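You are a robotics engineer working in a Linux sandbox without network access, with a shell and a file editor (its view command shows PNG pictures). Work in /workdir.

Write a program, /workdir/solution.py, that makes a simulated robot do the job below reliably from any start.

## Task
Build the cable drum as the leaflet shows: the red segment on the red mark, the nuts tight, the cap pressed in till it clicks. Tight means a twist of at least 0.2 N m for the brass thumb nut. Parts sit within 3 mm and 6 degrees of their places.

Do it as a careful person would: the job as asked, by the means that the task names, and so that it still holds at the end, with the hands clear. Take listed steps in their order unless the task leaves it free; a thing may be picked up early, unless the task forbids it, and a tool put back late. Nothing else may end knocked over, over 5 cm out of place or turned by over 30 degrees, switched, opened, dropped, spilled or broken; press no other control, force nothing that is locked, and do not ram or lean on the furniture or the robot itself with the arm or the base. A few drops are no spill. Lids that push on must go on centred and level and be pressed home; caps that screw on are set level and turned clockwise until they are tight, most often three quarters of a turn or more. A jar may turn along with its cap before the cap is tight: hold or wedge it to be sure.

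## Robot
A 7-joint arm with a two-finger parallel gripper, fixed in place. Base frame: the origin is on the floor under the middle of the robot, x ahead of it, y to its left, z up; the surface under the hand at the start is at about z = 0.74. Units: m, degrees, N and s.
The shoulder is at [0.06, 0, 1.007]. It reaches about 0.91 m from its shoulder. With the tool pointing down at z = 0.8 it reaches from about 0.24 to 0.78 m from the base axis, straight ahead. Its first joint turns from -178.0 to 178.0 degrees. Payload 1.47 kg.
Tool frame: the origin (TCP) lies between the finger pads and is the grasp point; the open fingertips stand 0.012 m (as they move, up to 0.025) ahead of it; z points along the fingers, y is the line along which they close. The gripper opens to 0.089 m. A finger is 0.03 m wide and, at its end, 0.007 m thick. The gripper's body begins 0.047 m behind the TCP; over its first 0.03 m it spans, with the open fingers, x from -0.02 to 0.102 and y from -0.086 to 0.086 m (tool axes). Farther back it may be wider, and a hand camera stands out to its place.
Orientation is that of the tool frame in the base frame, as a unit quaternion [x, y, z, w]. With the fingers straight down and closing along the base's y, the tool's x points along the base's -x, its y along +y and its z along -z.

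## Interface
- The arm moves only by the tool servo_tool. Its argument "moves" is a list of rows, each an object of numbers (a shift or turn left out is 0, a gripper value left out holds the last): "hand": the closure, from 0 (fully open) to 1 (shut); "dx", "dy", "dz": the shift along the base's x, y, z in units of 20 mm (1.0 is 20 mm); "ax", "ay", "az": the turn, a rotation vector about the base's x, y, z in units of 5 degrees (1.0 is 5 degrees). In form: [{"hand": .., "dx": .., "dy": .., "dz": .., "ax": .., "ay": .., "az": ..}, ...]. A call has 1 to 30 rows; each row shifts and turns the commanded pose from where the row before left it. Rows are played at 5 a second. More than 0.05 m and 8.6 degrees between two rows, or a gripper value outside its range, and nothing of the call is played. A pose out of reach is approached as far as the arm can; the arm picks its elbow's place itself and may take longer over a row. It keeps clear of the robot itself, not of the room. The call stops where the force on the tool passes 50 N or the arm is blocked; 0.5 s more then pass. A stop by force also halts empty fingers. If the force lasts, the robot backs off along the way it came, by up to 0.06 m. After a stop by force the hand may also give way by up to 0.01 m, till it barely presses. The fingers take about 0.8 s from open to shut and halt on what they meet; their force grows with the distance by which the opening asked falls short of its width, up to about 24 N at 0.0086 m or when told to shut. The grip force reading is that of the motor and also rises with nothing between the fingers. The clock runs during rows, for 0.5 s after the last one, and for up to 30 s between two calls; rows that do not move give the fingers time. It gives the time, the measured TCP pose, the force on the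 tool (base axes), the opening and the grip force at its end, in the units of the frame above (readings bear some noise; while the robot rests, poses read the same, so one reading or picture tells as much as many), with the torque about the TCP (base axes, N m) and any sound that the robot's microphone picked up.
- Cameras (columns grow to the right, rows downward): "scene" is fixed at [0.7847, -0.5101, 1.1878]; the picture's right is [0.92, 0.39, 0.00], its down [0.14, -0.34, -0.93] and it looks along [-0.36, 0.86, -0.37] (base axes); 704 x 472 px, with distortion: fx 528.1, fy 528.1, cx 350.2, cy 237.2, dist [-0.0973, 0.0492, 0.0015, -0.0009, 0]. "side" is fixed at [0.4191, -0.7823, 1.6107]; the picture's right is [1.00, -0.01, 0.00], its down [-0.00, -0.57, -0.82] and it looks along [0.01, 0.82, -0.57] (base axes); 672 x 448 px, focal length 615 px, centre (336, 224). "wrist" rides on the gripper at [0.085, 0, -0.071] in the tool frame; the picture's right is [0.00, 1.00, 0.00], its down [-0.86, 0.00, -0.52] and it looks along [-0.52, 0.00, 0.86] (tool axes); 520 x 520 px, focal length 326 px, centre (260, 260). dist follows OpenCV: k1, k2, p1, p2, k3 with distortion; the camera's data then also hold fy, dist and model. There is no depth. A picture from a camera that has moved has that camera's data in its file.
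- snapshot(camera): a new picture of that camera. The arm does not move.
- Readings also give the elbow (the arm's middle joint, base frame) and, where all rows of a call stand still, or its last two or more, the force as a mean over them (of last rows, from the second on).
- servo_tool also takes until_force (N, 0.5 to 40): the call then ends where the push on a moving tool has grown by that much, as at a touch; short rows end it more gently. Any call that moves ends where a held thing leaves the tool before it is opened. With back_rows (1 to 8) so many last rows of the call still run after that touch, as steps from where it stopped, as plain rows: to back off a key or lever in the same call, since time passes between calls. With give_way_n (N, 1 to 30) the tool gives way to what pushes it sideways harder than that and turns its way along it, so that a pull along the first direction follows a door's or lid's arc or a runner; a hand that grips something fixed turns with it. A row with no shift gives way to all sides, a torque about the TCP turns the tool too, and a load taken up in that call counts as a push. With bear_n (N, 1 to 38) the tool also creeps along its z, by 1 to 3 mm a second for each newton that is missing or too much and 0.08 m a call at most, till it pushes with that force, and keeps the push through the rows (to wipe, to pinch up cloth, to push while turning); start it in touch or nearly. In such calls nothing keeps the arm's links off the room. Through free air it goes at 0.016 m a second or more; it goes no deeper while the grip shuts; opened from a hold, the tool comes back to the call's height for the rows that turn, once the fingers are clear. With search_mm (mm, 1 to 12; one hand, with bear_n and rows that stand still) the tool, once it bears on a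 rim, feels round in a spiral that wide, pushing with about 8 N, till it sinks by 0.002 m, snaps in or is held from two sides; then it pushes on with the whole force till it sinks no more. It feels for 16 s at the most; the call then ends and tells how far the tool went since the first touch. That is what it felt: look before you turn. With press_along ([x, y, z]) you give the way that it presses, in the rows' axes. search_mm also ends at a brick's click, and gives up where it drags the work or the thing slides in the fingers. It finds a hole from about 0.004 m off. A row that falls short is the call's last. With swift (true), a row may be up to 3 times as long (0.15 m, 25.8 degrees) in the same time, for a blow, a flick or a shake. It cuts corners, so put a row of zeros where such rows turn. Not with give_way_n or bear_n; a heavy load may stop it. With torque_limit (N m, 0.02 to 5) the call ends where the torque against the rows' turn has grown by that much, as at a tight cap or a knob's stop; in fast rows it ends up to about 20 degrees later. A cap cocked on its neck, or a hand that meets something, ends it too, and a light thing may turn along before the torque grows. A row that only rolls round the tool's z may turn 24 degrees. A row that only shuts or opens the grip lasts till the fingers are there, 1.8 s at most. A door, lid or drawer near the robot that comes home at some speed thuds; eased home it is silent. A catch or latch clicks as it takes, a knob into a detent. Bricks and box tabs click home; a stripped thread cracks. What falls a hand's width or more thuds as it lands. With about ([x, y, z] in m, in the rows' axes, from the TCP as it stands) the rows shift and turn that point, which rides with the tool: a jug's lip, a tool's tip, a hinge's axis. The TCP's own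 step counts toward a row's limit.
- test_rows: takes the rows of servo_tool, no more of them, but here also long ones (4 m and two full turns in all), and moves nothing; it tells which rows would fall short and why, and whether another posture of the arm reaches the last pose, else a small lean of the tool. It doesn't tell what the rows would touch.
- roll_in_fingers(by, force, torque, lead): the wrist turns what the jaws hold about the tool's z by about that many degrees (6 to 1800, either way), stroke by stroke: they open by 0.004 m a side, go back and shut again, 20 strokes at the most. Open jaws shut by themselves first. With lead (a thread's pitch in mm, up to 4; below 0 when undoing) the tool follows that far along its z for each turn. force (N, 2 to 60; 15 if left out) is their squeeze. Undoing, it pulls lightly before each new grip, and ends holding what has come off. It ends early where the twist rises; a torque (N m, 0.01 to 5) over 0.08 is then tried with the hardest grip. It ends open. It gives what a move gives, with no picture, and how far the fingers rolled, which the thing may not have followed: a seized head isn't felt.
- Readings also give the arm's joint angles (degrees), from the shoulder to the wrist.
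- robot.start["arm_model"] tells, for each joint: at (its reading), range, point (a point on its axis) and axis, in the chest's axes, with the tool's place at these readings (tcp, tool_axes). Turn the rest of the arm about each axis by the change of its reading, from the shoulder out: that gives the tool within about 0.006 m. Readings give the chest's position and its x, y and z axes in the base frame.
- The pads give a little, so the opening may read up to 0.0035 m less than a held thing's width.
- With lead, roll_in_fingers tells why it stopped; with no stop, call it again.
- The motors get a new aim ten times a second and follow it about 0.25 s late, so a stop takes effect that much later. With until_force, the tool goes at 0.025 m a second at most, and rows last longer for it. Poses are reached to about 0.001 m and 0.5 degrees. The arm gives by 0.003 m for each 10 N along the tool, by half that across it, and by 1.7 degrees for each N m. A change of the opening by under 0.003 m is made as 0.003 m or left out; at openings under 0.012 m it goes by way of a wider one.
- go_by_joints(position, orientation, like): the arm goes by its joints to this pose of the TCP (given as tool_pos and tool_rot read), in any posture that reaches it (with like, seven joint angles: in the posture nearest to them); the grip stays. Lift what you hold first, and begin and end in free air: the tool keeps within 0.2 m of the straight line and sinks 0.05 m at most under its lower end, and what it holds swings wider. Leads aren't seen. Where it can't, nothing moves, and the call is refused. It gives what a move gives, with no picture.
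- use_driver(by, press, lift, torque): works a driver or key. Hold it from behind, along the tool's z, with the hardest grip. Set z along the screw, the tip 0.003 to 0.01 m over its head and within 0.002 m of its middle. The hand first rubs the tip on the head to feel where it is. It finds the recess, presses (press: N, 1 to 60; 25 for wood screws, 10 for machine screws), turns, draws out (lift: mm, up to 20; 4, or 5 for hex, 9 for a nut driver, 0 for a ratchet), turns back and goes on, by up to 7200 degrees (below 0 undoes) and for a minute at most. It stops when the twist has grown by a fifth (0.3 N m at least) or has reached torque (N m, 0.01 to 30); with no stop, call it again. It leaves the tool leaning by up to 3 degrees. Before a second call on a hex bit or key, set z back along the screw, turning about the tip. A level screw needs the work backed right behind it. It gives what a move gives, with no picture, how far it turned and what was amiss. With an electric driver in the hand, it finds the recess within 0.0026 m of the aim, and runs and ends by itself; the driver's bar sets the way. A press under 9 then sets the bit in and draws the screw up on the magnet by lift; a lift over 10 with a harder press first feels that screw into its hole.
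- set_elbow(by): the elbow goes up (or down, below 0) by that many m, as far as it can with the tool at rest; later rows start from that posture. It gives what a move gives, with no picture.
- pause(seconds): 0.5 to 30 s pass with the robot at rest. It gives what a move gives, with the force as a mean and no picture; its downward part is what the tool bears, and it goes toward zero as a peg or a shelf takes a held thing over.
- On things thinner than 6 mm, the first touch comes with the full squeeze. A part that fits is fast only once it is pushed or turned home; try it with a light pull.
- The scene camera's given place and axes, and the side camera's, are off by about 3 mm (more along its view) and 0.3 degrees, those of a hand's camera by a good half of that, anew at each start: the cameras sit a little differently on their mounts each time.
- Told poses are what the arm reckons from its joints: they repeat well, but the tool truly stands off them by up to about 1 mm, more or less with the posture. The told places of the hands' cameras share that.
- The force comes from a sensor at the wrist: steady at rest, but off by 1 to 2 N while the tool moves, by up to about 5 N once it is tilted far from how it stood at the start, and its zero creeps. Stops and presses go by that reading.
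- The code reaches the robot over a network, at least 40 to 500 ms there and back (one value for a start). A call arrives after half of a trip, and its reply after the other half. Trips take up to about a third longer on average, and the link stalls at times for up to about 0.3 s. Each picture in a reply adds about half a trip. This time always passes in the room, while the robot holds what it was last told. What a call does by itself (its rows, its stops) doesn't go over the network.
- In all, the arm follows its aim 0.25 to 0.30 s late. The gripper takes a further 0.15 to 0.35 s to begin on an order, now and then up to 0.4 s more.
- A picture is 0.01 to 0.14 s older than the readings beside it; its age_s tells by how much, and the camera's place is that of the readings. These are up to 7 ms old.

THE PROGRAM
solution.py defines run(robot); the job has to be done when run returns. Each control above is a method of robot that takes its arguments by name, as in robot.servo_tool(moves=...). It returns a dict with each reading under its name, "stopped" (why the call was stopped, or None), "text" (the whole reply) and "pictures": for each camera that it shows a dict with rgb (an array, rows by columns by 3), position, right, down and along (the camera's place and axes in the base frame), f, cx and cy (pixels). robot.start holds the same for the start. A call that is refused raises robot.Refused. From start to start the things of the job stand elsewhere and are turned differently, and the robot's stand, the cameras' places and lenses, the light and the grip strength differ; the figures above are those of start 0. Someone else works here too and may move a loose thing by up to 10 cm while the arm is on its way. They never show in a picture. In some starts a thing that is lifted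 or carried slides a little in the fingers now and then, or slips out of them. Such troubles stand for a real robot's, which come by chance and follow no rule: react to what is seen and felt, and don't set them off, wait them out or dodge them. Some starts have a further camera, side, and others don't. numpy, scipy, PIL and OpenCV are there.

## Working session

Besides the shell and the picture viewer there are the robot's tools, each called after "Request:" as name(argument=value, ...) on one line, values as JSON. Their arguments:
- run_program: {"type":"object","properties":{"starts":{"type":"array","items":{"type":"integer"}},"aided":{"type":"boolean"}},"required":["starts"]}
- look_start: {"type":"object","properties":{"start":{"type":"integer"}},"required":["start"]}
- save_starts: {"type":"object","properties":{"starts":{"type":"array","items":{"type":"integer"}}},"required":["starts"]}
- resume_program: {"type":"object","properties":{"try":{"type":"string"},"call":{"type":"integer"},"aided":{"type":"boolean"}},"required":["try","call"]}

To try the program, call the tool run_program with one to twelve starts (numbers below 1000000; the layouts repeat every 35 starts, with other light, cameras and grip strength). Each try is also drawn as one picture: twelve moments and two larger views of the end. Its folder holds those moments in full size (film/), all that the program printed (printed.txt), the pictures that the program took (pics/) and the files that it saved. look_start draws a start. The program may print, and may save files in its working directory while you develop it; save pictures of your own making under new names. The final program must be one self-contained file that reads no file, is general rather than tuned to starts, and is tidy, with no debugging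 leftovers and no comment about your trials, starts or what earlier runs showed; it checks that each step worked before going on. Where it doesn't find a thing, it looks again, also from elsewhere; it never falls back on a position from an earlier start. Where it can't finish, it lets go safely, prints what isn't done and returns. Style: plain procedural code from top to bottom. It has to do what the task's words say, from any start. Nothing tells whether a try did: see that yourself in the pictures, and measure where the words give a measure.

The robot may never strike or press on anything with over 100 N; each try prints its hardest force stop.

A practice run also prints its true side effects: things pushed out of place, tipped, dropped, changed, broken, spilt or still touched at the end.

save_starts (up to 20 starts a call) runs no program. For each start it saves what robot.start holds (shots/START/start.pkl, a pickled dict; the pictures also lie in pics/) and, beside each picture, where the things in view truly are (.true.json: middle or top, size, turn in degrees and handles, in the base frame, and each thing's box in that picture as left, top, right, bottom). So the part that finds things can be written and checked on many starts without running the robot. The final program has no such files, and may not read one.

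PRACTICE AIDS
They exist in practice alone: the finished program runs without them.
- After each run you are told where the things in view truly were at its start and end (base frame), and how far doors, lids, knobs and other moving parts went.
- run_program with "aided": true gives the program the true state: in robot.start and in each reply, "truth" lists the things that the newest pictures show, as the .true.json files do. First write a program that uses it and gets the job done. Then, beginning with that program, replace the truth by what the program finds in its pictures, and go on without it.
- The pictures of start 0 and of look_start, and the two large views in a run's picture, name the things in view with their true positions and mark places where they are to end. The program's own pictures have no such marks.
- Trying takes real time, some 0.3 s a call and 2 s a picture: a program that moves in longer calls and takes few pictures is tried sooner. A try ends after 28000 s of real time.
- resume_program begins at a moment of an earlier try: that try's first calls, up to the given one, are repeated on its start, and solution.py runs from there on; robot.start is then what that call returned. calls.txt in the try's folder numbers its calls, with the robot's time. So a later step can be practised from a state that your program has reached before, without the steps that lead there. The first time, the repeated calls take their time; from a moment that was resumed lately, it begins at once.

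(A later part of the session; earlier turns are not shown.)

```bash
cd /workdir && cat src/45_kit_search.py src/50_finding.py
```

```text
# ---------------------------------------------------------------- finding the dark discs

BOARD_CORNERS = [(-0.38, -0.165, 0), (0.38, -0.165, 0), (0.38, 0.105, 0), (-0.38, 0.105, 0), (-0.38, -0.165, 0)]
LAYOUT = model([disc(0.1, 0, HUB_TOP), disc(0.1, 0, 0.013, CHEEK_REST[:2, 3])],
               [rim(0.1, HUB_TOP, step=0.008), rim(0.1, 0.013, CHEEK_REST[:2, 3], step=0.008), line(*BOARD_CORNERS, step=0.015)])


def coarse_maps(view, blur):
    """A view with its blurred edge grain and a map of what is dark grey."""
    brightness = view["image"].mean(2) / view["image"].mean()
    dark = np.exp(-brightness ** 4 - (view["chroma"] ** 2).sum(2) / 0.05)
    return view, cv2.GaussianBlur(view["grain"], (0, 0), blur) * blur, dark


def disc_scores(maps, places, rotation, edges, faces):
    """For each place, how well the views show the edges, and dark grey at the points of the faces."""
    scores = np.zeros(len(places))
    for (view, grain, dark), first in itertools.product(maps, range(0, len(places), 20000)):
        some = places[first:first + 20000, None]
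        agreement = edge_agreement(view, grain, some + edges[:, :3] @ rotation.T, edges[:, 3:] @ rotation.T).mean(1)
        scores[first:first + 20000] += agreement + 0.5 * sample(dark, project(view, some + faces @ rotation.T)).mean(1)
    return scores


def guess_kit(views):
    """The pose at which the board with its two dark discs best suits the views."""
    maps, face = [coarse_maps(view, 2) for view in views], rim(0.07, HUB_TOP, step=0.03)[:, :3]
    grid = np.mgrid[0:0.9:0.008, -0.8:0.8:0.008, 0:1][..., 0].transpose(1, 2, 0) + Z * (TABLE_HEIGHT - TABLE_TOP)
    scores = disc_scores(maps, grid.reshape(-1, 3), np.eye(3), rim(0.1, HUB_TOP, step=0.015), face).reshape(grid.shape[:2])
    peaks = scores == ndimage.maximum_filter(scores, 9)
    places = grid[peaks][np.argsort(-scores[peaks])[:8]]
    places = (places[:, None] + np.mgrid[-1:2, -1:2, 0:1].reshape(3, -1).T * 0.006).reshape(-1, 3)
    faces = np.vstack([face, face + CHEEK_REST[:3, 3] - Z * HUB_TOP])
    table = np.array([disc_scores(maps, places, about(Z, yaw), LAYOUT["edges"], faces) for yaw in range(0, 360, 2)])
    yaw, place = np.unravel_index(table.argmax(), table.shape)
    return fit(views, LAYOUT, pose(places[place], about(Z, 2 * yaw)), [], (6, 4, 3), (0.01, 0.01, 0.001, 1e-4, 1e-4, 0.1))


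def find_leaflet(job, views):
    """Where along the back of the board the leaflet stands."""
    middle, edges = job["kit"] @ LEAFLET_PLACE, LEAFLET["edges"]
    frames = np.array([middle @ pose(shift) for shift in np.mgrid[-0.12:0.12:0.003, -0.005:0.016:0.005, 0:1].reshape(3, -1).T])
    points, tangents = frames[:, None, :3, 3] + edges[:, :3] @ middle[:3, :3].T, edges[:, 3:] @ middle[:3, :3].T
    scores = sum(edge_agreement(view, coarse_maps(view, 1.5)[1], points, tangents).mean(1) for view in views)
    return fit(views, LEAFLET, frames[scores.argmax()], [], (4, 3, 2), (0.003, 0.002, 0.0001, 1e-4, 1e-4, 0.01))


def fit_cheek(job, views, guess, blockers):
    """Fits the cheek from a rough pose, turned to where its red ring shows; gives (quality, pose)."""
    frame = fit(views, MODELS["cheek"], guess, blockers, (14, 10, 7, 5, 3), (0.01, 0.01, 0.005, 0.1, 0.1, 0.001))
    spins = np.array([frame @ pose(rotation=about(Z, spin)) for spin in range(0, 360, 2)])
    rings = np.array([apply(spin, rim(0.011, 0, ANCHOR)[:, :3]) for spin in spins])
    redness = sum(sample(tint(job, view, "red") * (1 - view["glare"]), project(view, rings)).mean(1) for view in views)
    frame = fit(views, MODELS["cheek"], spins[redness.argmax()], blockers, (6, 4, 3, 2, 2), (0.003, 0.003, 0.003, 0.1, 0.1, 0.1))
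    return edge_quality(views, MODELS["cheek"], frame, blockers), frame


def search_cheek(job, views, guess, blockers):
    """Looks for the cheek at a guessed pose, and then all around it, level or leaning; gives (quality, pose)."""
    fits = [fit_cheek(job, views, guess, blockers)]
    if fits[0][0] < 0.65:
        places = np.mgrid[-0.128:0.13:0.008, -0.128:0.13:0.008, 0:0.1:0.01].reshape(3, -1).T + [*guess[:2, 3], job["kit"][2, 3]]
        places = places[distance(placed([disc(0.1, -0.02, RIM_TOP)], job["kit"])[0], places) > 0]
        edges, face = np.vstack([rim(0.1, 0, step=0.02), rim(0.0228, 0.015, step=0.012)]), rim(0.07, 0, step=0.04)[:, :3]
        maps, trials = [coarse_maps(view, 3) for view in views], []
        for rotation in leanings(((0, 1), (8, 6), (16, 12), (24, 16), (33, 20))):
            scores = disc_scores(maps, places, rotation, edges, face)
            trials += [(scores[index], pose(places[index], rotation)) for index in np.argsort(-scores)[:2]]
        fits += [fit_cheek(job, views, frame, blockers) for _, frame in sorted(trials, key=lambda trial: -trial[0])[:12]]
    return max(fits, key=lambda entry: entry[0])


# ---------------------------------------------------------------- finding parts

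GOOD_FIT, FAIR_FIT, POOR_FIT = 0.55, 0.35, 0.2
AT_REST, LEANING = (0.004, 0.004, 0.0003, 0.003, 0.003, 0.3), (0.003, 0.003, 0.001, 0.15, 0.15, 0.3)
LIKELY_LEANS = {"sleeve": (35, 81), "nut": (14, 90), "pin": (14, 81), "cap": (26, 90)}
FAINT_INNER_EDGES = {"cap": 0.15}
LIFTS = (0, 0.012, 0.024)
CELL = 0.003
CELLS = np.mgrid[-0.6:0.6:CELL, -0.215:0.29:CELL, 0:1][..., 0].transpose(1, 2, 0)
SQUARE = np.mgrid[-1:1:19j, -1:1:19j, 0:1].reshape(3, -1).T


def template(view, kind, frame, blockers=None):
    """What a part at a pose should show, as a patch of edge grain and colour, with the pixel of its corner."""
    shape = MODELS[kind]
    points, tangents = outline(shape, frame, view["camera"][:3, 3])
    points, tangents = apply(frame, points), tangents @ frame[:3, :3].T
    pixels = np.clip(project(view, points), -200, 700)
    seen = np.ones(len(points), bool) if blockers is None else in_sight(view, points, blockers)
    corner = np.floor(pixels.min(0)).astype(int) - 8
    patch = np.zeros((*np.ceil(pixels.max(0) - corner).astype(int)[::-1] + 9, 3), np.float32)
    body = np.zeros(patch.shape[:2], np.uint8)
    for piece in shape["pieces"]:
        corners = np.clip(project(view, apply(frame, piece)), -200, 700) - corner
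        cv2.fillConvexPoly(body, cv2.convexHull(np.round(corners * 8).astype(np.int32)), 1, shift=3)
    around = cv2.dilate(body, np.ones((7, 7), np.uint8)) - body
    patch[..., 2] = 0.5 * (body / (body.sum() + 1) - around / (around.sum() + 1))
    columns, rows = np.round(pixels - corner).astype(int).T
    weights = np.where(cv2.erode(body, np.ones((3, 3), np.uint8))[rows, columns], FAINT_INNER_EDGES.get(kind, 1), 1)
    weights = 0.5 * weights * seen / max(weights @ seen, 0.7 * weights.sum())
    x, y = (project(view, points + tangents * 1e-4) - pixels).T
    np.add.at(patch[..., :2], (rows, columns), np.c_[y * y - x * x, -2 * x * y] * (weights / (x * x + y * y + 1e-9))[:, None])
    return patch, corner


def evidence(job, view, kind, blur=0.6):
    """The maps of a view that templates are laid on; for a loose sleeve, with the other pale things blanked out."""
    grain = cv2.GaussianBlur(view["grain"], (0, 0), blur) * (0.7 + 0.4 * blur)
    maps = np.dstack([grain, tint(job, view, kind)]).astype(np.float32)
    if kind == "sleeve" and not job["held"]:
        pale = [apply(job["kit"], skin(LABEL, 1)), apply(job["leaflet"], LEAFLET["edges"][:, :3])]
        pale += [apply(part["pose"], piece) for part in job["parts"] if part["kind"] in SEGMENTS and not part["built"]
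                 for piece in MODELS["white"]["pieces"]]
        maps[cv2.dilate(silhouettes(view, pale), np.ones((3, 3), np.uint8)) > 0] = 0
    return maps


def window(image, corner, size):
    """A part of an image, filled up with zeros beyond its borders."""
    return cv2.warpAffine(image, np.c_[np.eye(2), -corner], (int(size[1]), int(size[0])), flags=cv2.INTER_NEAREST)


def qualities(job, views, kind, frames, blockers):
    """How well the views bear out a part at each pose, by its edges and its colour, from 0 to about 1."""
    result = np.zeros(len(frames))
    for view in views:
        image = evidence(job, view, kind)
        for index, frame in enumerate(frames):
            patch, corner = template(view, kind, frame, blockers)
            result[index] += (window(image, corner, patch.shape) * patch).sum() / len(views)
    return result


def rank_poses(job, views, kind, trials):
    """From trials of one rotation and many close places each, the best pose of each, the best first."""
    near, ranked = trials[0][1][0], []
    maps = [evidence(job, view, kind, min(0.0009 * view["focal"] / norm(near - view["camera"][:3, 3]), 2.5)) for view in views]
    for rotation, places in trials:
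        middle, scores = places[len(places) // 2], 0
        for view, image in zip(views, maps):
            patch, corner = template(view, kind, pose(middle, rotation))
            shifts = project(view, places) - project(view, middle)
            margin = int(min(abs(shifts).max(), 100)) + 1
            response = cv2.matchTemplate(window(image, corner - margin, np.add(patch.shape, 2 * margin)), patch, cv2.TM_CCORR)
            scores += sample(response, shifts[:, None] + margin)[:, 0]
        ranked.append((scores.max(), pose(places[scores.argmax()], rotation)))
    return [frame for _, frame in sorted(ranked, key=lambda entry: -entry[0])]


def ground_height(job, points):
    """The height of the table, the board, the pin's block or the disc that lies under each point."""
    discs = [solid for solid in obstacles(job) if solid[0] == "disc" and solid[1][0] > 0.039 and solid[2] < 0.02]
    heights = np.full(points.shape[:-1], job["kit"][2, 3] + TABLE_TOP)
    for shape, size, height, frame in placed([BOARD, PIN_BLOCK], job["kit"]) + discs:
        x, y = np.moveaxis((points[..., :2] - frame[:2, 3]) @ frame[:2, :2], -1, 0)
        inside = (flat_distance(shape, size, x, y) < -0.0015) & ((size != PIN_BLOCK[1]) | (np.hypot(x, y) > 0.005))
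        heights = np.where(inside, np.maximum(heights, frame[2, 3] + height), heights)
    return heights


def resting_trials(job, kind, near, rotations, lift):
    """For each rotation, the places around a point where the part would lie on the ground, or that much above it."""
    floor = ground_height(job, np.mgrid[-0.1:0.1:201j, -0.1:0.1:201j, 0:1][..., 0].T + near).astype(np.float32)
    trials = []
    for rotation in rotations:
        hull, places = MODELS[kind]["edges"][::3, :3] @ rotation.T, SQUARE * 0.012 + near
        places[:, 2] = lift + (sample(floor, ((places - near)[:, None, :2] + hull[:, :2] + 0.1) / 0.001) - hull[:, 2]).max(1)
        trials.append((rotation, places))
    return trials


def attitudes(kind, bearing):
    """The ways a part may lie; for a segment, those whose length runs near a bearing."""
    if kind in SEGMENTS:
        tilts = [np.eye(3), *(about(X, angle) for angle in (-90, -25, 25, 90)), about(Y, -14), about(Y, 14)]
        return [about(Z, bearing + half + step) @ tilt for half in (0, 180) for step in range(-18, 19, 6) for tilt in tilts]
    rings = ((0, 1), (25, 8), (52, 18), (70, 20), (90, 24), (110, 20), (130, 14), (155, 8), (180, 1))
    return leanings(rings[:5] if kind == "sleeve" else rings)


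def search_part(job, views, kind, guess, blockers, lifts=(0,)):
    """Tries a part in many ways around a guessed pose and fits the best; gives (quality, pose)."""
    shape, best = MODELS[kind], (0, 0, guess)
    wobbles = [np.eye(3)] + [about(polar(1, bearing), 9) for bearing in range(0, 360, 60)]
    for lift in lifts:
        ranked = rank_poses(job, views, kind, resting_trials(job, kind, guess[:3, 3], attitudes(kind, bearing_of(guess)), lift))
        level = [frame for frame in ranked if abs(frame[2, 2]) > 0.999][:2]
        level += [frame for frame in ranked if abs(frame[2, 2]) < 0.001][:2]
        fits = [fit(views, shape, frame, blockers, (5, 3, 2, 2), LEANING if lift else AT_REST) for frame in level]
        finer = [wobble @ frame[:3, :3] for frame in ranked[:6] for wobble in wobbles]
        for frame in rank_poses(job, views, kind, resting_trials(job, kind, ranked[0][:3, 3], finer, lift))[:5] + [guess]:
            frame = fit(views, shape, frame, blockers, (6, 4, 3, 2, 2), LEANING)
            least, most = LIKELY_LEANS.get(kind, (0, 90))
            if lift or not level or least <= np.degrees(np.arccos(min(abs(frame[2, 2]), 1))) <= most:
                fits.append(frame)
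        doubts = 0.03 * (np.arange(len(fits)) >= len(level)) + 0.05 * (lift > 0)
        scores = merits = qualities(job, views, kind, fits, blockers) - doubts
        if kind in ROUND:
            merits = scores + [exactness(views, shape, frame, blockers) for frame in fits] - doubts
        best = max(best, *zip(merits, scores, fits), key=lambda entry: entry[0])
        if best[1] > GOOD_FIT:
            break
    return best[1:]


def either_way_up(job, views, kind, guess, blockers):
    """The best fit of a segment that lies on its side: rocking on its back, or standing on its ends."""
    along, fits = unit(guess[:3, 0] * [1, 1, 0]), [guess]
    for bulge in (Z, -Z):
        lying = np.c_[along, bulge, np.cross(along, bulge)]
        rotations = [about(Z, yaw) @ lying @ about(Z, rock) for yaw in (-3, 0, 3) for rock in range(-15, 16, 3)]
        fits += rank_poses(job, views, kind, resting_trials(job, kind, guess[:3, 3], rotations, 0))[:3]
    fits = [fit(views, MODELS[kind], frame, blockers, (5, 3, 2, 2), LEANING) for frame in fits]
    return max(fits, key=lambda frame: edge_quality(views, MODELS[kind], frame, blockers))


def overlaps(job, kind, frame, without=None):
    """Whether a part at this pose would share its room with the leaflet, the hub or another part."""
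    solids = [solid for solid in obstacles(job, without) if solid[0] != "box" and solid[1][0] > 0.007]
    inner = apply(frame, MODELS[kind]["pieces"].mean(1) if kind in SEGMENTS else np.zeros((1, 3)))
    across, back, _ = apply(inverse(job["leaflet"]), inner).T
    in_leaflet = (abs(across) < 0.21) & (back > (-0.006 if kind in SEGMENTS else 0.005))
    return in_leaflet.any() or any(distance(solid, inner).min() < 0.002 for solid in solids)


def colour_map(job, views, kind):
    """For each cell of the table, how much the views agree that something of a part's colour stands on it."""
    cells = apply(job["kit"], CELLS).reshape(-1, 3)
    cells[:, 2] = ground_height(job, cells)
    table, solids, grey, result = placed([TABLE], job["kit"])[0], obstacles(job), HUES[kind] == HUES["white"], 0
    alike = placed([LABEL], job["kit"]) + placed(LEAFLET["solids"], job["leaflet"])
    alike += [solid for solid in solids if grey and solid[0] != "box" and 0.007 < solid[1][0] < 0.099]
    for height in (0.008, 0.016, 0.024, 0.038):
        total, count = np.zeros(len(cells)), np.full(len(cells), 0.3)
        for view in views:
            eye, points = view["camera"][:3, 3], cells + Z * height
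            behind = points + (points - eye) * (height / (eye[2] - points[:, 2:]))
            seen = in_sight(view, points, solids)
            seen[seen] = ~hidden(behind[seen], eye, alike, 0.002)
            if grey:
                seen[seen] = distance(table, behind[seen] * [1, 1, 0] + Z * table[3][2, 3]) < 0
            total[seen] += ndimage.map_coordinates(tint(job, view, kind), project(view, points[seen]).T[::-1], order=1)
            count[seen] += 1
        result = np.maximum(result, total / count)
    return result.reshape(CELLS.shape[:2]).astype(np.float32)


def likeliest_spot(kind, colours):
    """How well a colour map shows a part's footprint at best, with that cell and bearing."""
    x, y = np.mgrid[-18:19, -18:19] * CELL
    best = (0, None, None)
    for bearing in range(0, 180, 15) if kind in SEGMENTS else (0,):
        if kind in SEGMENTS:
            along, across = (x * vector[0] + y * vector[1] for vector in (polar(1, bearing), polar(1, bearing + 90)))
            footprint = (abs(along) < 0.041) & (abs(across) < 0.014)
        else:
            footprint = np.hypot(x, y) < MODELS[kind]["solids"][-1][1][0]
        response = cv2.filter2D(colours, -1, (footprint / footprint.sum()).astype(np.float32))
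        if response.max() > best[0]:
            best = (response.max(), CELLS[np.unravel_index(response.argmax(), response.shape)], bearing)
    return best


def views_of(views, point, blockers):
    """The few views that show a point best."""
    around = point + 0.008 * np.array([X, -X, Y, -Y])
    showing = [view for view in views if in_sight(view, around, blockers).mean() > 0.7]
    return sorted(showing, key=lambda view: norm(point - view["camera"][:3, 3]))[:3]


def candidates(job, views, kind, lifts):
    """Fits of a missing part at the likeliest spots of the table, as (quality, kind, pose)."""
    colours, found, blockers = colour_map(job, views, kind), [], obstacles(job)
    for _ in range(missing(job, kind) + 7):
        strength, cell, bearing = likeliest_spot(kind, colours)
        if strength < 0.12 or sum(entry[0] > GOOD_FIT for entry in found) >= missing(job, kind):
            break
        colours[norm(CELLS - cell, axis=2) < 0.016] = 0
        guess = job["kit"] @ pose(cell, about(Z, bearing))
        guess[2, 3] = ground_height(job, guess[:3, 3]) + 0.02
        showing = views_of(views, guess[:3, 3] + Z * 0.012, blockers)
        if not showing:
            continue
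        score, frame = search_part(job, showing, kind, guess, blockers, lifts)
        score -= 0.1 * sum(kind == other and norm(frame[:3, 3] - place) < 0.02 for other, place in job["decoys"])
        log("   seed", kind, round(strength, 2), mm(cell), [v.get("n") for v in showing], round(score, 2))  #D
        new = all(norm((frame - entry[2])[:3, 3]) > 0.012 for entry in found)
        if score > POOR_FIT and new and not overlaps(job, kind, frame):
            found.append((score, kind, frame))
            for solid in placed(MODELS[kind]["solids"], frame):
                colours[distance(solid, apply(job["kit"], CELLS) * [1, 1, 0] + Z * frame[2, 3]) < 0.006] = 0
    return found


def missing(job, kind):
    """How many parts of a kind are not yet found."""
    return COUNTS[kind] - sum(part["kind"] == kind for part in job["parts"])


def find_parts(job, views, least, lifts=(0,)):
    """Adds what the views show of the missing parts to the known ones, the best fits first."""
    for kinds in (SEGMENTS, ("cap",), ("nut", "pin"), ("sleeve",)):
        found = [entry for kind in kinds if missing(job, kind) for entry in candidates(job, views, kind, lifts)]
        for score, kind, frame in sorted(found, key=lambda entry: -entry[0]):
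            if score > least and missing(job, kind) and not overlaps(job, kind, frame):
                job["parts"].append({"kind": kind, "pose": frame, "built": False, "tries": 0})
                log("  found", kind, round(score, 2), where(job, frame), off(kind, frame))  #D


def forget(job, part):
    job["parts"] = [other for other in job["parts"] if other is not part]


def doubt(job, part):
    """Takes a find for mistaken, so that the next search prefers another spot."""
    job["decoys"].append((part["kind"], part["pose"][:3, 3]))
    forget(job, part)


def forget_moved(job, views):
    """Drops the loose parts that the views should show and do not."""
    for part in [part for part in job["parts"] if not part["built"] and part["kind"] != "cheek"]:
        kind, frame, blockers = part["kind"], part["pose"], obstacles(job, part)
        body = apply(frame, np.vstack(MODELS[kind]["pieces"]) * 0.7 + Z * 0.001)
        close = [view for view in views if norm((view["camera"] - frame)[:3, 3]) < 0.33]
        showing = [view for view in close if in_sight(view, body, blockers).mean() > 0.8]
        if showing:
            refitted = fit(showing, MODELS[kind], frame, blockers, (3, 2), AT_REST)
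            score = qualities(job, showing, kind, [frame, refitted], blockers).max()
            if score < (0.12 if kind == "sleeve" else 0.3):
                log("  gone", kind, round(score, 2), where(job, frame), [v["n"] for v in showing])  #D
                forget(job, part)


NEAR_SPOTS = [(-0.2, 0.03), (-0.36, 0.07), (-0.42, -0.07), (-0.3, -0.08), (-0.38, -0.2), (-0.25, -0.2), (-0.12, -0.2),
              (0.01, -0.2), (0.14, -0.2), (0.27, -0.19), (0.4, -0.17)]
FAR_SPOTS = [(0.5, -0.1), (0.45, 0.08), (0.3, 0.03), (0.13, 0.04), (0.05, -0.05), (-0.05, 0.03), (-0.13, -0.06), (-0.3, 0.17),
             (-0.47, 0.15), (-0.5, 0), (-0.48, -0.17)]


def survey(job, spots, height):
    """Views from above of spots of the bench, each round from another side."""
    set_hand(job, OPEN)
    wish = Z + polar(0.35, 140 * job["rounds"]) * (job["rounds"] > 0)
    return [view for spot in spots for view in look(job, apply(job["kit"], (*spot, 0)), height, wish, job["kit"][:3, 1])]


def all_missing(job):
    return sum(missing(job, kind) for kind in COUNTS)


def take_stock(job):
    """Looks over the bench, and farther and closer as long as parts are missing."""
    views = []
    for spots, height, least, lifts in ((NEAR_SPOTS, 0.25, 0.42, (0,)), (FAR_SPOTS, 0.26, POOR_FIT, LIFTS)):
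        views += survey(job, spots, height)
        forget_moved(job, views)
        find_parts(job, views, least, lifts)
        if not all_missing(job):
            break
    job["unfound"], job["rounds"] = all_missing(job), job["rounds"] + 1


def keep_track(job, views):
    """Checks the known parts against new views, and searches for those that have been moved or have fallen."""
    forget_moved(job, views)
    if all_missing(job) > job["unfound"]:
        find_parts(job, views, 0.5, (0, 0.012))
    if all_missing(job) > job["unfound"]:
        take_stock(job)
```

```bash
cd /workdir && cat src/60_grasps.py src/70_handling.py
```

```text
# ---------------------------------------------------------------- planning grasps

SEGMENT_SKIN = skin(MODELS["white"]["solids"][0], 0.003)


def symmetries(kind):
    """The turns that leave a part as it is."""
    spins = [about(Z, angle) for angle in range(0, 360, 15)] if kind in ROUND else [np.eye(3)]
    flips = [np.eye(3), about(Y, 180)] if kind in (*SEGMENTS, "sleeve") else [np.eye(3)]
    return np.array([pose(rotation=spin @ flip) for flip in flips for spin in spins])


def squared_up(kind, frame):
    """The same pose of a round part, spun so that its x axis is level."""
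    axis = frame[:3, 2]
    if kind not in ROUND or abs(axis[2]) > 0.999:
        return frame
    level = unit(np.cross(Z, axis))
    return pose(frame[:3, 3], np.c_[level, np.cross(axis, level), axis])


def make_hold(frame, width, tilt, aside, depth, cost):
    """Fingers that close along a frame's y on its origin, which lies aside of their middle and behind their tips."""
    tool = frame @ pose(rotation=tool_rotation(0, tilt)) @ pose((-aside, 0, depth - fingertip(width)))
    return {"tool": tool, "width": width, "tilt": tilt, "cost": cost, "tip": np.eye(4), "gaps": (0.016, 0.008)}


def skewed(hold, frame, axis, degrees):
    """The hold for fingers that come askew and wide open, so that closing them turns a segment about an axis of a frame."""
    rise = frame[:3, 2] * 0.012 * norm(np.cross(axis, Z)) * abs(np.sin(np.radians(degrees)))
    tip = shifted(frame @ pose(rotation=about(axis, degrees)) @ inverse(frame), rise)
    x, y, z = apply(inverse(tip @ hold["tool"]), SEGMENT_SKIN).T
    gap = round(2 * abs(y[(abs(x) < 0.016) & (z < 0.026)]).max(initial=0.012) - hold["width"], 3)
    cost = hold["cost"] + 3 + abs(degrees) / 5
    if rise.any():
        # The higher finger has to reach well down its side of the segment, or it would slide over the top.
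        across = apply(inverse(frame), SEGMENT_SKIN)[:, 1]
        bite = fingertip(hold["width"]) - max(z[(abs(x) < 0.01) & (side * across > 0.009)].min(initial=1) for side in (-1, 1))
        cost += max(0.009 - bite, 0) * 600 if bite > 0.0045 else np.inf
    return dict(hold, tip=tip, gaps=(gap + 0.012, gap + 0.007), cost=cost)


def round_holds(width, low, high, tilts):
    """Holds across a cylinder, rated by how much of its length the pads touch."""
    holds, heights = [], np.arange(low, high, 0.0005)
    for tilt in tilts:
        asides = (0,) if tilt % 180 == 0 else (-0.01, -0.005, 0, 0.005, 0.01)
        for aside, depth in itertools.product(asides, np.arange(-0.008, 0.0081, 0.002)):
            hold = make_hold(pose((0, 0, (low + high) / 2)), width, tilt, aside, depth, 0)
            x, _, z = apply(inverse(hold["tool"]), heights[:, None] * Z).T
            touch = ((abs(x) < 0.015) & (z < fingertip(width))).sum() * 0.0005
            if touch >= 0.0055:
                untouched = max(min(0.016, high - low) - touch, 0)
                holds.append(dict(hold, cost=untouched * 120 + abs(aside) * 30 + abs(depth - 0.004) * 20))
    return holds


def end_holds(length, middle):
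    """Holds of a round part by its two end faces."""
    frame = pose((0, 0, middle), np.c_[Y, Z, X])
    return [make_hold(frame, length, 0, aside, depth, 1.5 - depth * 100 + abs(aside) * 60)
            for aside in (0, -0.005, 0.005, -0.01, 0.01) for depth in (-0.002, 0.002, 0.005)]


def shank_holds():
    """Holds of the pin by the end of its shank, with its head clear of the fingers."""
    head = spheres_on(MODELS["pin"]["solids"][-2:], 0.003, 0)[:, :3]
    return [dict(hold, cost=hold["cost"] + 2) for hold in round_holds(0.006, -0.0335, -0.0215, range(-170, 180, 20))
            if min(distance(solid, head).min() for solid in placed(finger_solids(0.006), hold["tool"])) > 0.002]


def segment_holds():
    """Holds across the rim of a segment, and across its flat faces for one that lies on its side."""
    holds, skews = [], (-32, -25, -18, -10, 10, 18, 25, 32)
    for angle, side, tilt in itertools.product((0, -7, 7, -14, 14), (0, 180), (0, -7, 7, -15, 15, -25, 25, 38)):
        frame = pose((0, -RIM_RADIUS, 0), about(Z, angle)) @ pose((0, RIM_RADIUS - 0.0008, 0), about(Z, side))
        upper_half = (-0.0023 - 0.015 * abs(np.sin(np.radians(tilt)))) / np.cos(np.radians(tilt))
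        for depth in (0.005, 0, -0.004, upper_half):
            cost = abs(angle) / 16 + abs(tilt) / 30 + (0.005 - depth) * 100 + 2 * (depth < -0.005)
            hold = make_hold(frame, 0.0236, tilt, 0, depth, cost)
            holds.append(hold)
            if angle == 0 and depth >= 0:
                holds += [skewed(hold, frame, X, skew) for skew in skews]
            if abs(angle) != 7 and abs(tilt) > 20 and depth in (0, upper_half):
                holds += [skewed(hold, frame, Z, skew) for skew in skews]
    for angle, over, tilt, depth in itertools.product((0, -18, 18), (-90, 90), (0, -15, 15, -30, 30, 45), (0.005, 0.001, -0.003)):
        frame = pose(polar(RIM_RADIUS - 0.001, 90 + angle) - Y * RIM_RADIUS, about(X, over))
        hold = make_hold(frame, 0.024, tilt, 0, depth, 1 + abs(angle) / 12 + abs(tilt) / 40 + (0.005 - depth) * 80)
        holds += [hold] + [skewed(hold, frame, axis, skew) for skew in skews for axis in ((X,) if angle else (X, Z))]
    return [hold for hold in holds if np.isfinite(hold["cost"])]


def cheek_holds():
    """Holds of the cheek by its boss."""
    holds = []
    for spin, tilt in itertools.product(range(0, 360, 15), (0, -8, 8, -15, 15)):
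        depth = 0.0055 - 0.015 * abs(np.sin(np.radians(tilt)))
        holds.append(make_hold(pose((0, 0, 0.0075), about(Z, spin)), 0.0456, tilt, 0, depth, abs(tilt) / 12))
    return holds


HOLDS = {
    "red": segment_holds(),
    "white": segment_holds(),
    "sleeve": round_holds(0.016, -0.012, 0.012, range(-90, 91, 10)) + end_holds(0.024, 0),
    "nut": round_holds(0.0254, -0.002, 0.008, range(-180, 180, 10)) + end_holds(0.016, 0),
    "pin": round_holds(0.018, -0.0075, 0.0075, range(-180, 180, 10)) + shank_holds() + end_holds(0.041, -0.013),
    "cap": round_holds(0.032, -0.005, 0.005, range(-180, 180, 10)) + end_holds(0.02, -0.005),
    "cheek": cheek_holds(),
}
RELEASE_GAP = 0.007


def hand_corners(opening):
    """A few outermost points of the hand, for a first quick test of room."""
    corners = np.vstack([skin(solid, 1) for solid in finger_solids(opening)[:4] + finger_solids(opening)[-2:] + HAND_BODY])
    return np.c_[corners, np.full(len(corners), 0.0005)]


def rough_costs(job, tools, width, solids):
    """A first cost of many tool poses: the arm's strain and the lean of the hand, infinite where it cannot be."""
    cost = np.where(tools[:, 2, 2] < -0.3, 1 + tools[:, 2, 2] + 2 * tools[:, 2, 1] ** 2 + shunning(job, tools), np.inf)
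    usable = np.flatnonzero(np.isfinite(cost))
    for first in range(0, len(usable), 2000):
        batch = usable[first:first + 2000]
        batch = batch[clearance(tools[batch], hand_corners(width + RELEASE_GAP), np.zeros((len(batch), 0, 3)), solids) >= 0]
        free = cost[batch]
        cost[usable[first:first + 2000]] = np.inf
        if len(batch):
            cost[batch] = free + strain(*solve_arm(job, tools[batch])[:2])
    return cost


def approach_pose(tool):
    """The pose drawn back along the fingers."""
    return tool @ pose((0, 0, -0.04))


def hand_cost(job, tool, width, gap, solids):
    """The cost of coming to a pose with open fingers, closing them there, and going up with a load, or the reverse."""
    way = [tool, tool @ pose((0, 0, -0.015)), approach_pose(tool)]
    opened = rate_poses(job, way, hand_spheres(width + gap), solids).max()
    if np.isinf(opened):
        return opened
    way_up = [tool, shifted(tool, Z * 0.015), shifted(tool, Z * 0.035)]
    return max(opened, rate_poses(job, way_up, hand_spheres(width), solids).max())


def best_of(job, tools, costs, width, gaps, solids, count=6):
    """Of tool poses with rough costs, the cheapest that passes the full test, as (cost, index, gap)."""
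    best = (np.inf, None, None)
    for index in np.argsort(costs)[:count]:
        for rank, gap in enumerate(gaps):
            cost = costs[index] + 0.5 * rank
            if cost < best[0]:
                cost += hand_cost(job, tools[index], width, gap, solids)
            if cost < best[0]:
                best = (cost, index, gap)
    return best


def plan_move(job, part, goals, holds):
    """The best way to take a part and bring it to one of the goals, given as (pose, cost); None if there is none."""
    kind, solids = part["kind"], obstacles(job, part)
    sources, (targets, target_costs) = squared_up(kind, part["pose"]) @ symmetries(kind), map(np.array, zip(*goals))
    options, plans = [], []
    for width in {hold["width"] for hold in holds}:
        group = [hold for hold in holds if hold["width"] == width]
        tools = np.array([sources @ hold["tip"] @ hold["tool"] for hold in group])
        options += zip(group, tools, rough_costs(job, tools.reshape(-1, 4, 4), width, solids).reshape(len(group), -1))
    for hold, tools, costs in sorted(options, key=lambda option: option[0]["cost"] + option[2].min()):
        if hold["cost"] + costs.min() >= min([plan["cost"] - 0.3 for plan in plans], default=np.inf):
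            break
        place_costs = target_costs + rough_costs(job, targets @ hold["tool"], hold["width"], solids)
        if hold["cost"] + costs.min() + place_costs.min() >= min([plan["cost"] - 0.3 for plan in plans], default=np.inf):
            continue
        pick_cost, source, gap = best_of(job, tools, costs, hold["width"], hold["gaps"], solids)
        if np.isfinite(pick_cost):
            place_cost, target, _ = best_of(job, targets @ hold["tool"], place_costs, hold["width"], (RELEASE_GAP,), solids)
            if np.isfinite(place_cost):
                plans.append({"cost": hold["cost"] + pick_cost + place_cost, "hold": hold, "gap": gap,
                              "source": sources[source], "target": targets[target]})
    return min(plans, key=lambda plan: plan["cost"], default=None)


def plan_placing(job, goals):
    """The best of the goals for the part as it sits in the hand, as the part's pose; None if there is none."""
    solids, width = obstacles(job), round(job["reading"]["opening"], 3)
    targets, costs = map(np.array, zip(*goals))
    tools = targets @ inverse(job["grip"])
    costs = costs + rough_costs(job, tools, width, solids)
    costs += [angle_between(tool[:3, 0], tool_pose(job)[:3, 0]) / 400 for tool in tools]
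    cost, index, _ = best_of(job, tools, costs, width, (RELEASE_GAP,), solids, 60)
    return targets[index] if np.isfinite(cost) else None


def free_spots(job, part, room):
    """A few places on the board or the table with room around them, within easy reach and away from the edge."""
    cells = CELLS[::4, ::4].reshape(-1, 3)
    points = apply(job["kit"], cells)
    board, table = (flat_distance("box", solid[1], *(cells - solid[3][:3, 3])[:, :2].T) for solid in (BOARD, TABLE))
    points[:, 2] = job["kit"][2, 3] + np.where(board < 0, 0, TABLE_TOP)
    standing = [solid for solid in obstacles(job, part) if solid[1] not in (BOARD[1], TABLE[1])]
    space = np.min([distance(solid, points + Z * 0.012) for solid in standing], 0)
    reach = norm((points - job["arm"]["shoulder"])[:, :2], axis=1)
    cost = abs(reach - 0.48) * 6 + np.maximum(room + 0.04 - space, 0) * 30 + norm(points - part["pose"][:3, 3], axis=1)
    cost += np.maximum(TABLE_FRONT + 0.13 - cells[:, 1], 0) * 15
    cost[(space < room) | (abs(board) < room * 0.7) | (table > -room - 0.015)] = np.inf
    spots = []
    while len(spots) < 4 and np.isfinite(cost.min()):
        spots.append((points[cost.argmin()], cost.min() * 0.3))
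        cost[norm(points - spots[-1][0], axis=1) < 0.07] = np.inf
    return spots


# For each kind, the tilts at which it may be let go, as (tilt it settles at, tilts), the most useful attitude first.
RESTS = {"red": [(0, (0,)), (0, (30, 40))], "white": [(0, (0,)), (0, (30, 40))], "cheek": [(0, (0,))],
         "sleeve": [(0, (0, 15)), (90, (90, 70))], "nut": [(0, (0, 12, 24)), (90, (90, 102, 55))],
         "cap": [(0, (0, 12, 24)), (90, (80, 100))], "pin": [(90, (90, 75, 105, 60, 120))]}


def resting_goals(job, part, settled, tilts):
    """Goals that set a part down at free spots, or let it go just over them; a lying part points away from the robot."""
    kind, goals = part["kind"], []
    if kind == "cheek":
        return [(job["kit"] @ CHEEK_REST @ pose(rotation=about(Z, yaw)), 0) for yaw in range(0, 360, 30)]
    for spot, cost in free_spots(job, part, 0.055 if kind in SEGMENTS else 0.035):
        inward = (job["arm"]["shoulder"] - spot) * [1, 1, 0]
        for yaw, tilt in itertools.product(range(0, 360, 20), {side * tilt for tilt in tilts for side in (-1, 1)}):
            rotation = about(Z, yaw) @ about(X if kind in SEGMENTS else Y, tilt)
            awkward = abs(abs(tilt) - settled) / 20 + (angle_between(rotation[:, 2] * [1, 1, 0], inward) / 90 if settled else 0)
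            lowest = (MODELS[kind]["edges"][:, :3] @ rotation[2]).min()
            goals += [(pose(spot + Z * (gap - lowest), rotation), cost + awkward + gap * 250) for gap in (0, 0.003, 0.007)]
    return goals


def plan_aside(job, part):
    """The best way to lay a part down elsewhere, upright or a step nearer to that, with the goals that it chose from."""
    best = (np.inf, None, None)
    for rank, rest in enumerate(RESTS[part["kind"]]):
        goals = resting_goals(job, part, *rest)
        plan = plan_move(job, part, goals, HOLDS[part["kind"]]) if best[0] > 4 * rank + 1 else None
        if plan: log(" aside plan", (round(float(plan["cost"]), 2), show_hold(plan["hold"]), where(job, plan["target"])))  #D
        if plan and plan["cost"] + 4 * rank < best[0]:
            best = (plan["cost"] + 4 * rank, plan, goals)
    return best[1:]


def plan_slide(job, part):
    """A tool pose with the shut fingertips on a part, or None, and the shift that would give the part the most room."""
    solids, body = obstacles(job, part), apply(part["pose"], MODELS[part["kind"]]["edges"][:, :3])
    standing = [solid for solid in solids if solid[3][2, 3] + solid[2] > body[:, 2].min() + 0.004]
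    shifts = np.array([polar(0.03, bearing) for bearing in range(0, 360, 15)])
    room = sum(np.min([distance(solid, body + share * shifts[:, None]) for solid in standing], (0, 2)) for share in (0.3, 1))
    behind_edge = apply(inverse(job["kit"]), part["pose"][:3, 3] + shifts)[:, 1] - TABLE_FRONT
    shift = shifts[(room + 3 * np.minimum(behind_edge, 0.06)).argmax()]
    top = np.r_[part["pose"][:2, 3], body[:, 2].max()]
    tools = np.array([pose(top + share * shift, rotation) @ pose((aside, 0, -fingertip(0)))
                      for rotation in LOOKING for share, aside in ((0, 0), (0.25, 0), (0, 0.013), (0, -0.013))])
    costs = sum(rough_costs(job, way, 0, solids) for way in (tools, pose(shift) @ tools)) + np.tile((0, 1, 1, 1), len(LOOKING))
    index = best_of(job, tools, costs + 10 * (1 + tools[:, 2, 2]), 0, (0.002,), solids, 40)[1]
    return None if index is None else tools[index], shift


# ---------------------------------------------------------------- taking and setting down

# Where in the kit frame to look next for a cheek that is not where it was seen last.
CHEEK_SPOTS = [(0.255, 0), (0.13, -0.1), (0.255, 0), (0.42, 0), (0.35, -0.13), (0, 0), (-0.2, -0.05), (-0.4, -0.03)]


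def look_around(job, target, away, without=None):
    """Two views of a point: from above, and from the side."""
    outward = unit((target - job["arm"]["shoulder"]) * [1, 1, 0])
    set_hand(job, OPEN)
    return (look(job, target, away, Z, outward, without)
            + look(job, target, away, unit(Z + 0.7 * np.cross(outward, Z)), about(Z, -50) @ outward, without))


def inspect(job, part):
    """Looks closely at a loose part and what lies around it; tells whether it is there, with its pose renewed."""
    kind, blockers = part["kind"], obstacles(job, part)
    away = {"cheek": 0.29, "red": 0.19, "white": 0.19}.get(kind, 0.15)
    views = look_around(job, part["pose"][:3, 3], away, None if kind == "cheek" else part)
    if part["tries"] >= 2:
        views += look(job, part["pose"][:3, 3], away, unit(Z + polar(0.8, 130 * part["tries"])))
    if not views:
        return False
    if kind == "cheek":
        score, frame = search_cheek(job, views, part["pose"], blockers)
    else:
        score, frame = search_part(job, views, kind, part["pose"], blockers, LIFTS)
        if kind in ROUND and norm((frame - part["pose"])[:2, 3]) > 0.006:
            score, frame = search_part(job, views, kind, frame, blockers, LIFTS)
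        for guess in [frame @ pose(X * along) for along in (0, -0.024, 0.024) if kind in SEGMENTS]:
            if score < GOOD_FIT and norm((guess - part["pose"])[:2, 3]) > 0.006:
                other = search_part(job, views, kind, guess, blockers, LIFTS)
                score, frame = other if other[0] > score else (score, frame)
    if kind in SEGMENTS and abs(frame[2, 2]) < 0.5 and score > FAIR_FIT:
        for side in (-1, 1):
            views += look(job, frame[:3, 3], away, unit(Z + side * frame[:3, 2]), None, part)
        frame = either_way_up(job, views, kind, frame, blockers)
    log(" inspect", kind, [v["n"] for v in views], round(score, 2), where(job, frame), "moved", mm(frame[:3, 3] - part["pose"][:3, 3]), off(kind, frame))  #D
    as_expected = kind != "cheek" and norm((frame - part["pose"])[:2, 3]) < 0.015
    there = score > (FAIR_FIT if as_expected else GOOD_FIT) and (kind == "cheek" or not overlaps(job, kind, frame, part))
    if there:
        part["pose"], part["sure"] = frame, score > GOOD_FIT
    elif kind == "cheek":
        part["pose"] = job["kit"] @ pose((*CHEEK_SPOTS[int(part["tries"]) % len(CHEEK_SPOTS)], 0.013))
    else:
        doubt(job, part)
    keep_track(job, views)
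    return there and any(other is part for other in job["parts"])


def take(job, part, plan):
    """Grips a part as planned, after a last look at it, and lifts it; tells whether it is in the hand."""
    kind, hold, blockers = part["kind"], plan["hold"], obstacles(job, part)
    set_hand(job, hold["width"] + plan["gap"])
    if not travel(job, approach_pose(plan["source"] @ hold["tip"] @ hold["tool"])):
        return False
    view = take_view(job)
    frame = fit([view], MODELS[kind], plan["source"], blockers, (5, 3, 2), (0.0005, 0.0005, 0.001, 0.002, 0.002, 0.01))
    score = edge_quality([view], MODELS[kind], frame, blockers)
    log(" last look", view["n"], round(score, 2), mm(difference(frame, plan["source"])), off(kind, plan["source"]))  #D
    if score < (0.25 if kind in ROUND else 0.4):
        if not part["sure"]:
            doubt(job, part)
        elif part["tries"] >= 2:
            job["shunned"].append(frame @ hold["tip"] @ hold["tool"])
        return False
    frame = frame @ hold["tip"]
    goal = frame @ hold["tool"]
    arrived = glide(job, goal @ pose((0, 0, -0.004)), 0.004, 0, until_force=6) and glide(job, goal, 0.002, 1, until_force=6)
    if not arrived and norm(difference(goal, tool_pose(job))[:3]) > 0.003:
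        log(" blocked", mm(difference(goal, tool_pose(job))))  #D
        glide(job, approach_pose(goal))
        job["shunned"].append(goal)
        return False
    set_hand(job, 0)
    log(" gripped", job["reading"]["opening"], mm(difference(goal, tool_pose(job))), job["reading"]["wrist_force"])  #D
    job["held"], job["grip"], job["slipped"] = part, inverse(tool_pose(job)) @ frame, False
    job["grip"][1, 3] = inverse(hold["tool"])[1, 3]
    if not -0.003 < job["reading"]["opening"] - hold["width"] < hold["gaps"][1] - 0.005:
        let_go(job, max(job["reading"]["opening"], hold["width"]))
        job["shunned"].append(goal)
        return False
    glide(job, shifted(tool_pose(job), Z * (0.035 if frame[2, 3] > job["kit"][2, 3] + 0.003 else 0.02)), 0.012)
    if not has_dropped(job):
        leave_edge(job)
    log(" lifted", where(job, frame), "to", where(job, tool_pose(job) @ job["grip"]))  #D
    return not has_dropped(job)


def let_go(job, width):
    """Opens the fingers a little and draws them back."""
    job["held"]["pose"], job["held"] = tool_pose(job) @ job["grip"], None
    set_hand(job, width + RELEASE_GAP)
    glide(job, approach_pose(tool_pose(job)), 0.008)


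def recover_dropped(job):
    """Searches for the part that has left the fingers, first where it fell."""
    log(" DROPPED", where(job, tool_pose(job)))  #D
    part, job["held"] = job["held"], None
    print(f"The {NAMES[part['kind']]} slipped out of the fingers and is searched for.")
    spot = np.r_[(tool_pose(job) @ job["grip"])[:2, 3], job["kit"][2, 3] + 0.02]
    part["pose"] = pose(spot)
    if part["kind"] != "cheek":
        forget(job, part)
    glide(job, raised(job, tool_pose(job), 0.18))
    if part["kind"] == "cheek":
        inspect(job, part)
    else:
        keep_track(job, look_around(job, spot, 0.26))


def measure_grip(job, view, slid=False):
    """Renews where the part sits between the fingers, where it may have slid; tells whether that was found."""
    kind, blockers, tool = job["held"]["kind"], obstacles(job), view["tool"]
    shape, expected, axes = MODELS[kind], view["tool"] @ job["grip"], view["tool"][:3, :3]
    frame = fit([view], shape, expected, blockers, (5, 3, 2, 2), (0.0007, 0.001, 0.0007, 0.005, 0.01, 0.005), axes)
    score = edge_quality([view], shape, frame, blockers)
    log("  grip", view["n"], round(score, 2), mm(difference(inverse(tool) @ frame, job["grip"])), off(kind, expected, axes))  #D
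    slid = slid or norm((frame - expected)[:3, 3]) > 0.0015
    if slid or score < 0.6:
        best, places = 0 if slid else score + 0.05, expected[:3, 3] + SQUARE[:, [0, 2, 1]] @ axes.T * 0.01
        swung = [about(axes[:, 1], angle) @ expected[:3, :3] for angle in range(-28, 29, 4)]
        ranked = rank_poses(job, [view], kind, [(rotation, places) for rotation in swung])
        twisted = [expected @ pose(rotation=about(Z, angle)) for angle in (range(-9, 10, 3) if kind in SEGMENTS else (0,))]
        for other in twisted + rank_poses(job, [view], kind, [(other[:3, :3], places) for other in twisted])[:3] + ranked[:4]:
            other = fit([view], shape, other, blockers, (8, 5, 3, 2, 2, 2), (0.004, 0.001, 0.004, 0.01, 0.02, 0.02), axes)
            slide, other_score = difference(other, expected), edge_quality([view], shape, other, blockers)
            merit = other_score - 10 * norm(slide[:3]) - (0.9 if kind in ROUND else 0.35) * norm(slide[3:])
            if merit > best:
                best, score, frame, slid = merit, other_score, other, True
        if slid: log("  slid", view["n"], round(score, 2), mm(difference(inverse(tool) @ frame, job["grip"])), off(kind, frame, axes))  #D
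    found = score > (0.15 if kind == "pin" else 0.25)
    if found:
        job["grip"] = inverse(tool) @ frame
    return found


def tool_for(job, target):
    """The tool pose that puts the held part at a pose, leaving a round part's spin as it falls."""
    if job["held"]["kind"] in ROUND:
        held = tool_pose(job) @ job["grip"]
        target = pose(target[:3, 3], swing(held[:3, 2], target[:3, 2]) @ held[:3, :3])
    return target @ inverse(job["grip"])


def carry(job, goals, level=0.0, exact=False):
    """Brings the held part over the best goal, at least to a level, and measures its grip; gives that goal and the view."""
    for _ in range(3):
        target = plan_placing(job, goals)
        if target is None:
            log("  carry failed", target is None)  #D
            break
        above = shifted(target, Z * max(level - target[2, 3], 0.015))
        if not travel(job, above @ inverse(job["grip"])) or has_dropped(job):
            log("  carry failed", target is None)  #D
            break
        view, before = take_view(job), job["grip"]
        if not measure_grip(job, view) and exact:
            break
        change = difference(job["grip"], before)
        if norm(change[:3]) < 0.003 and norm(change[3:]) < 0.06:
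            return target, view
    return None, None


def set_down(job, goals):
    """Carries the held part to one of the places of rest and leaves it there; tells whether it got there."""
    target, _ = carry(job, goals)
    if target is None:
        return False
    glide(job, tool_for(job, target), 0.003, 1, until_force=5)
    if not has_dropped(job):
        let_go(job, job["reading"]["opening"])
    return not job["held"]


def slide_clear(job, part):
    """Slides a part that the fingers cannot get round into the open, bearing lightly on it; tells whether it was felt."""
    goal, shift = plan_slide(job, part)
    log(" slide", goal is not None and where(job, goal), mm(shift @ job["kit"][:3, :3]))  #D
    set_hand(job, 0)
    if goal is None or not travel(job, approach_pose(goal)):
        return False
    felt = not glide(job, goal @ pose(Z * 0.016), 0.003, until_force=4)
    if felt:
        glide(job, shifted(tool_pose(job), shift), 0.003, bear_n=6)
        part["pose"] = shifted(part["pose"], shift)
    glide(job, approach_pose(tool_pose(job)), 0.008)
    return felt


def move_aside(job, part):
    """Brings a part that cannot be built in as it lies to a freer spot; tells whether it got there."""
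    plan, goals = plan_aside(job, part)
    if plan is None:
        return part["sure"] and slide_clear(job, part)
    return take(job, part, plan) and set_down(job, goals)


def empty_hand(job):
    """Leaves the hand empty after a step that went wrong, with every part's place known."""
    for rest in RESTS[job["held"]["kind"]] if job["held"] else []:
        if job["held"] and not has_dropped(job):
            set_down(job, resting_goals(job, job["held"], *rest))
    if job["held"] and not has_dropped(job):
        glide(job, shifted(tool_pose(job), -Z * 0.25), 0.004, until_force=5)
    if has_dropped(job):
        recover_dropped(job)
    elif job["held"]:
        let_go(job, job["reading"]["opening"])
```

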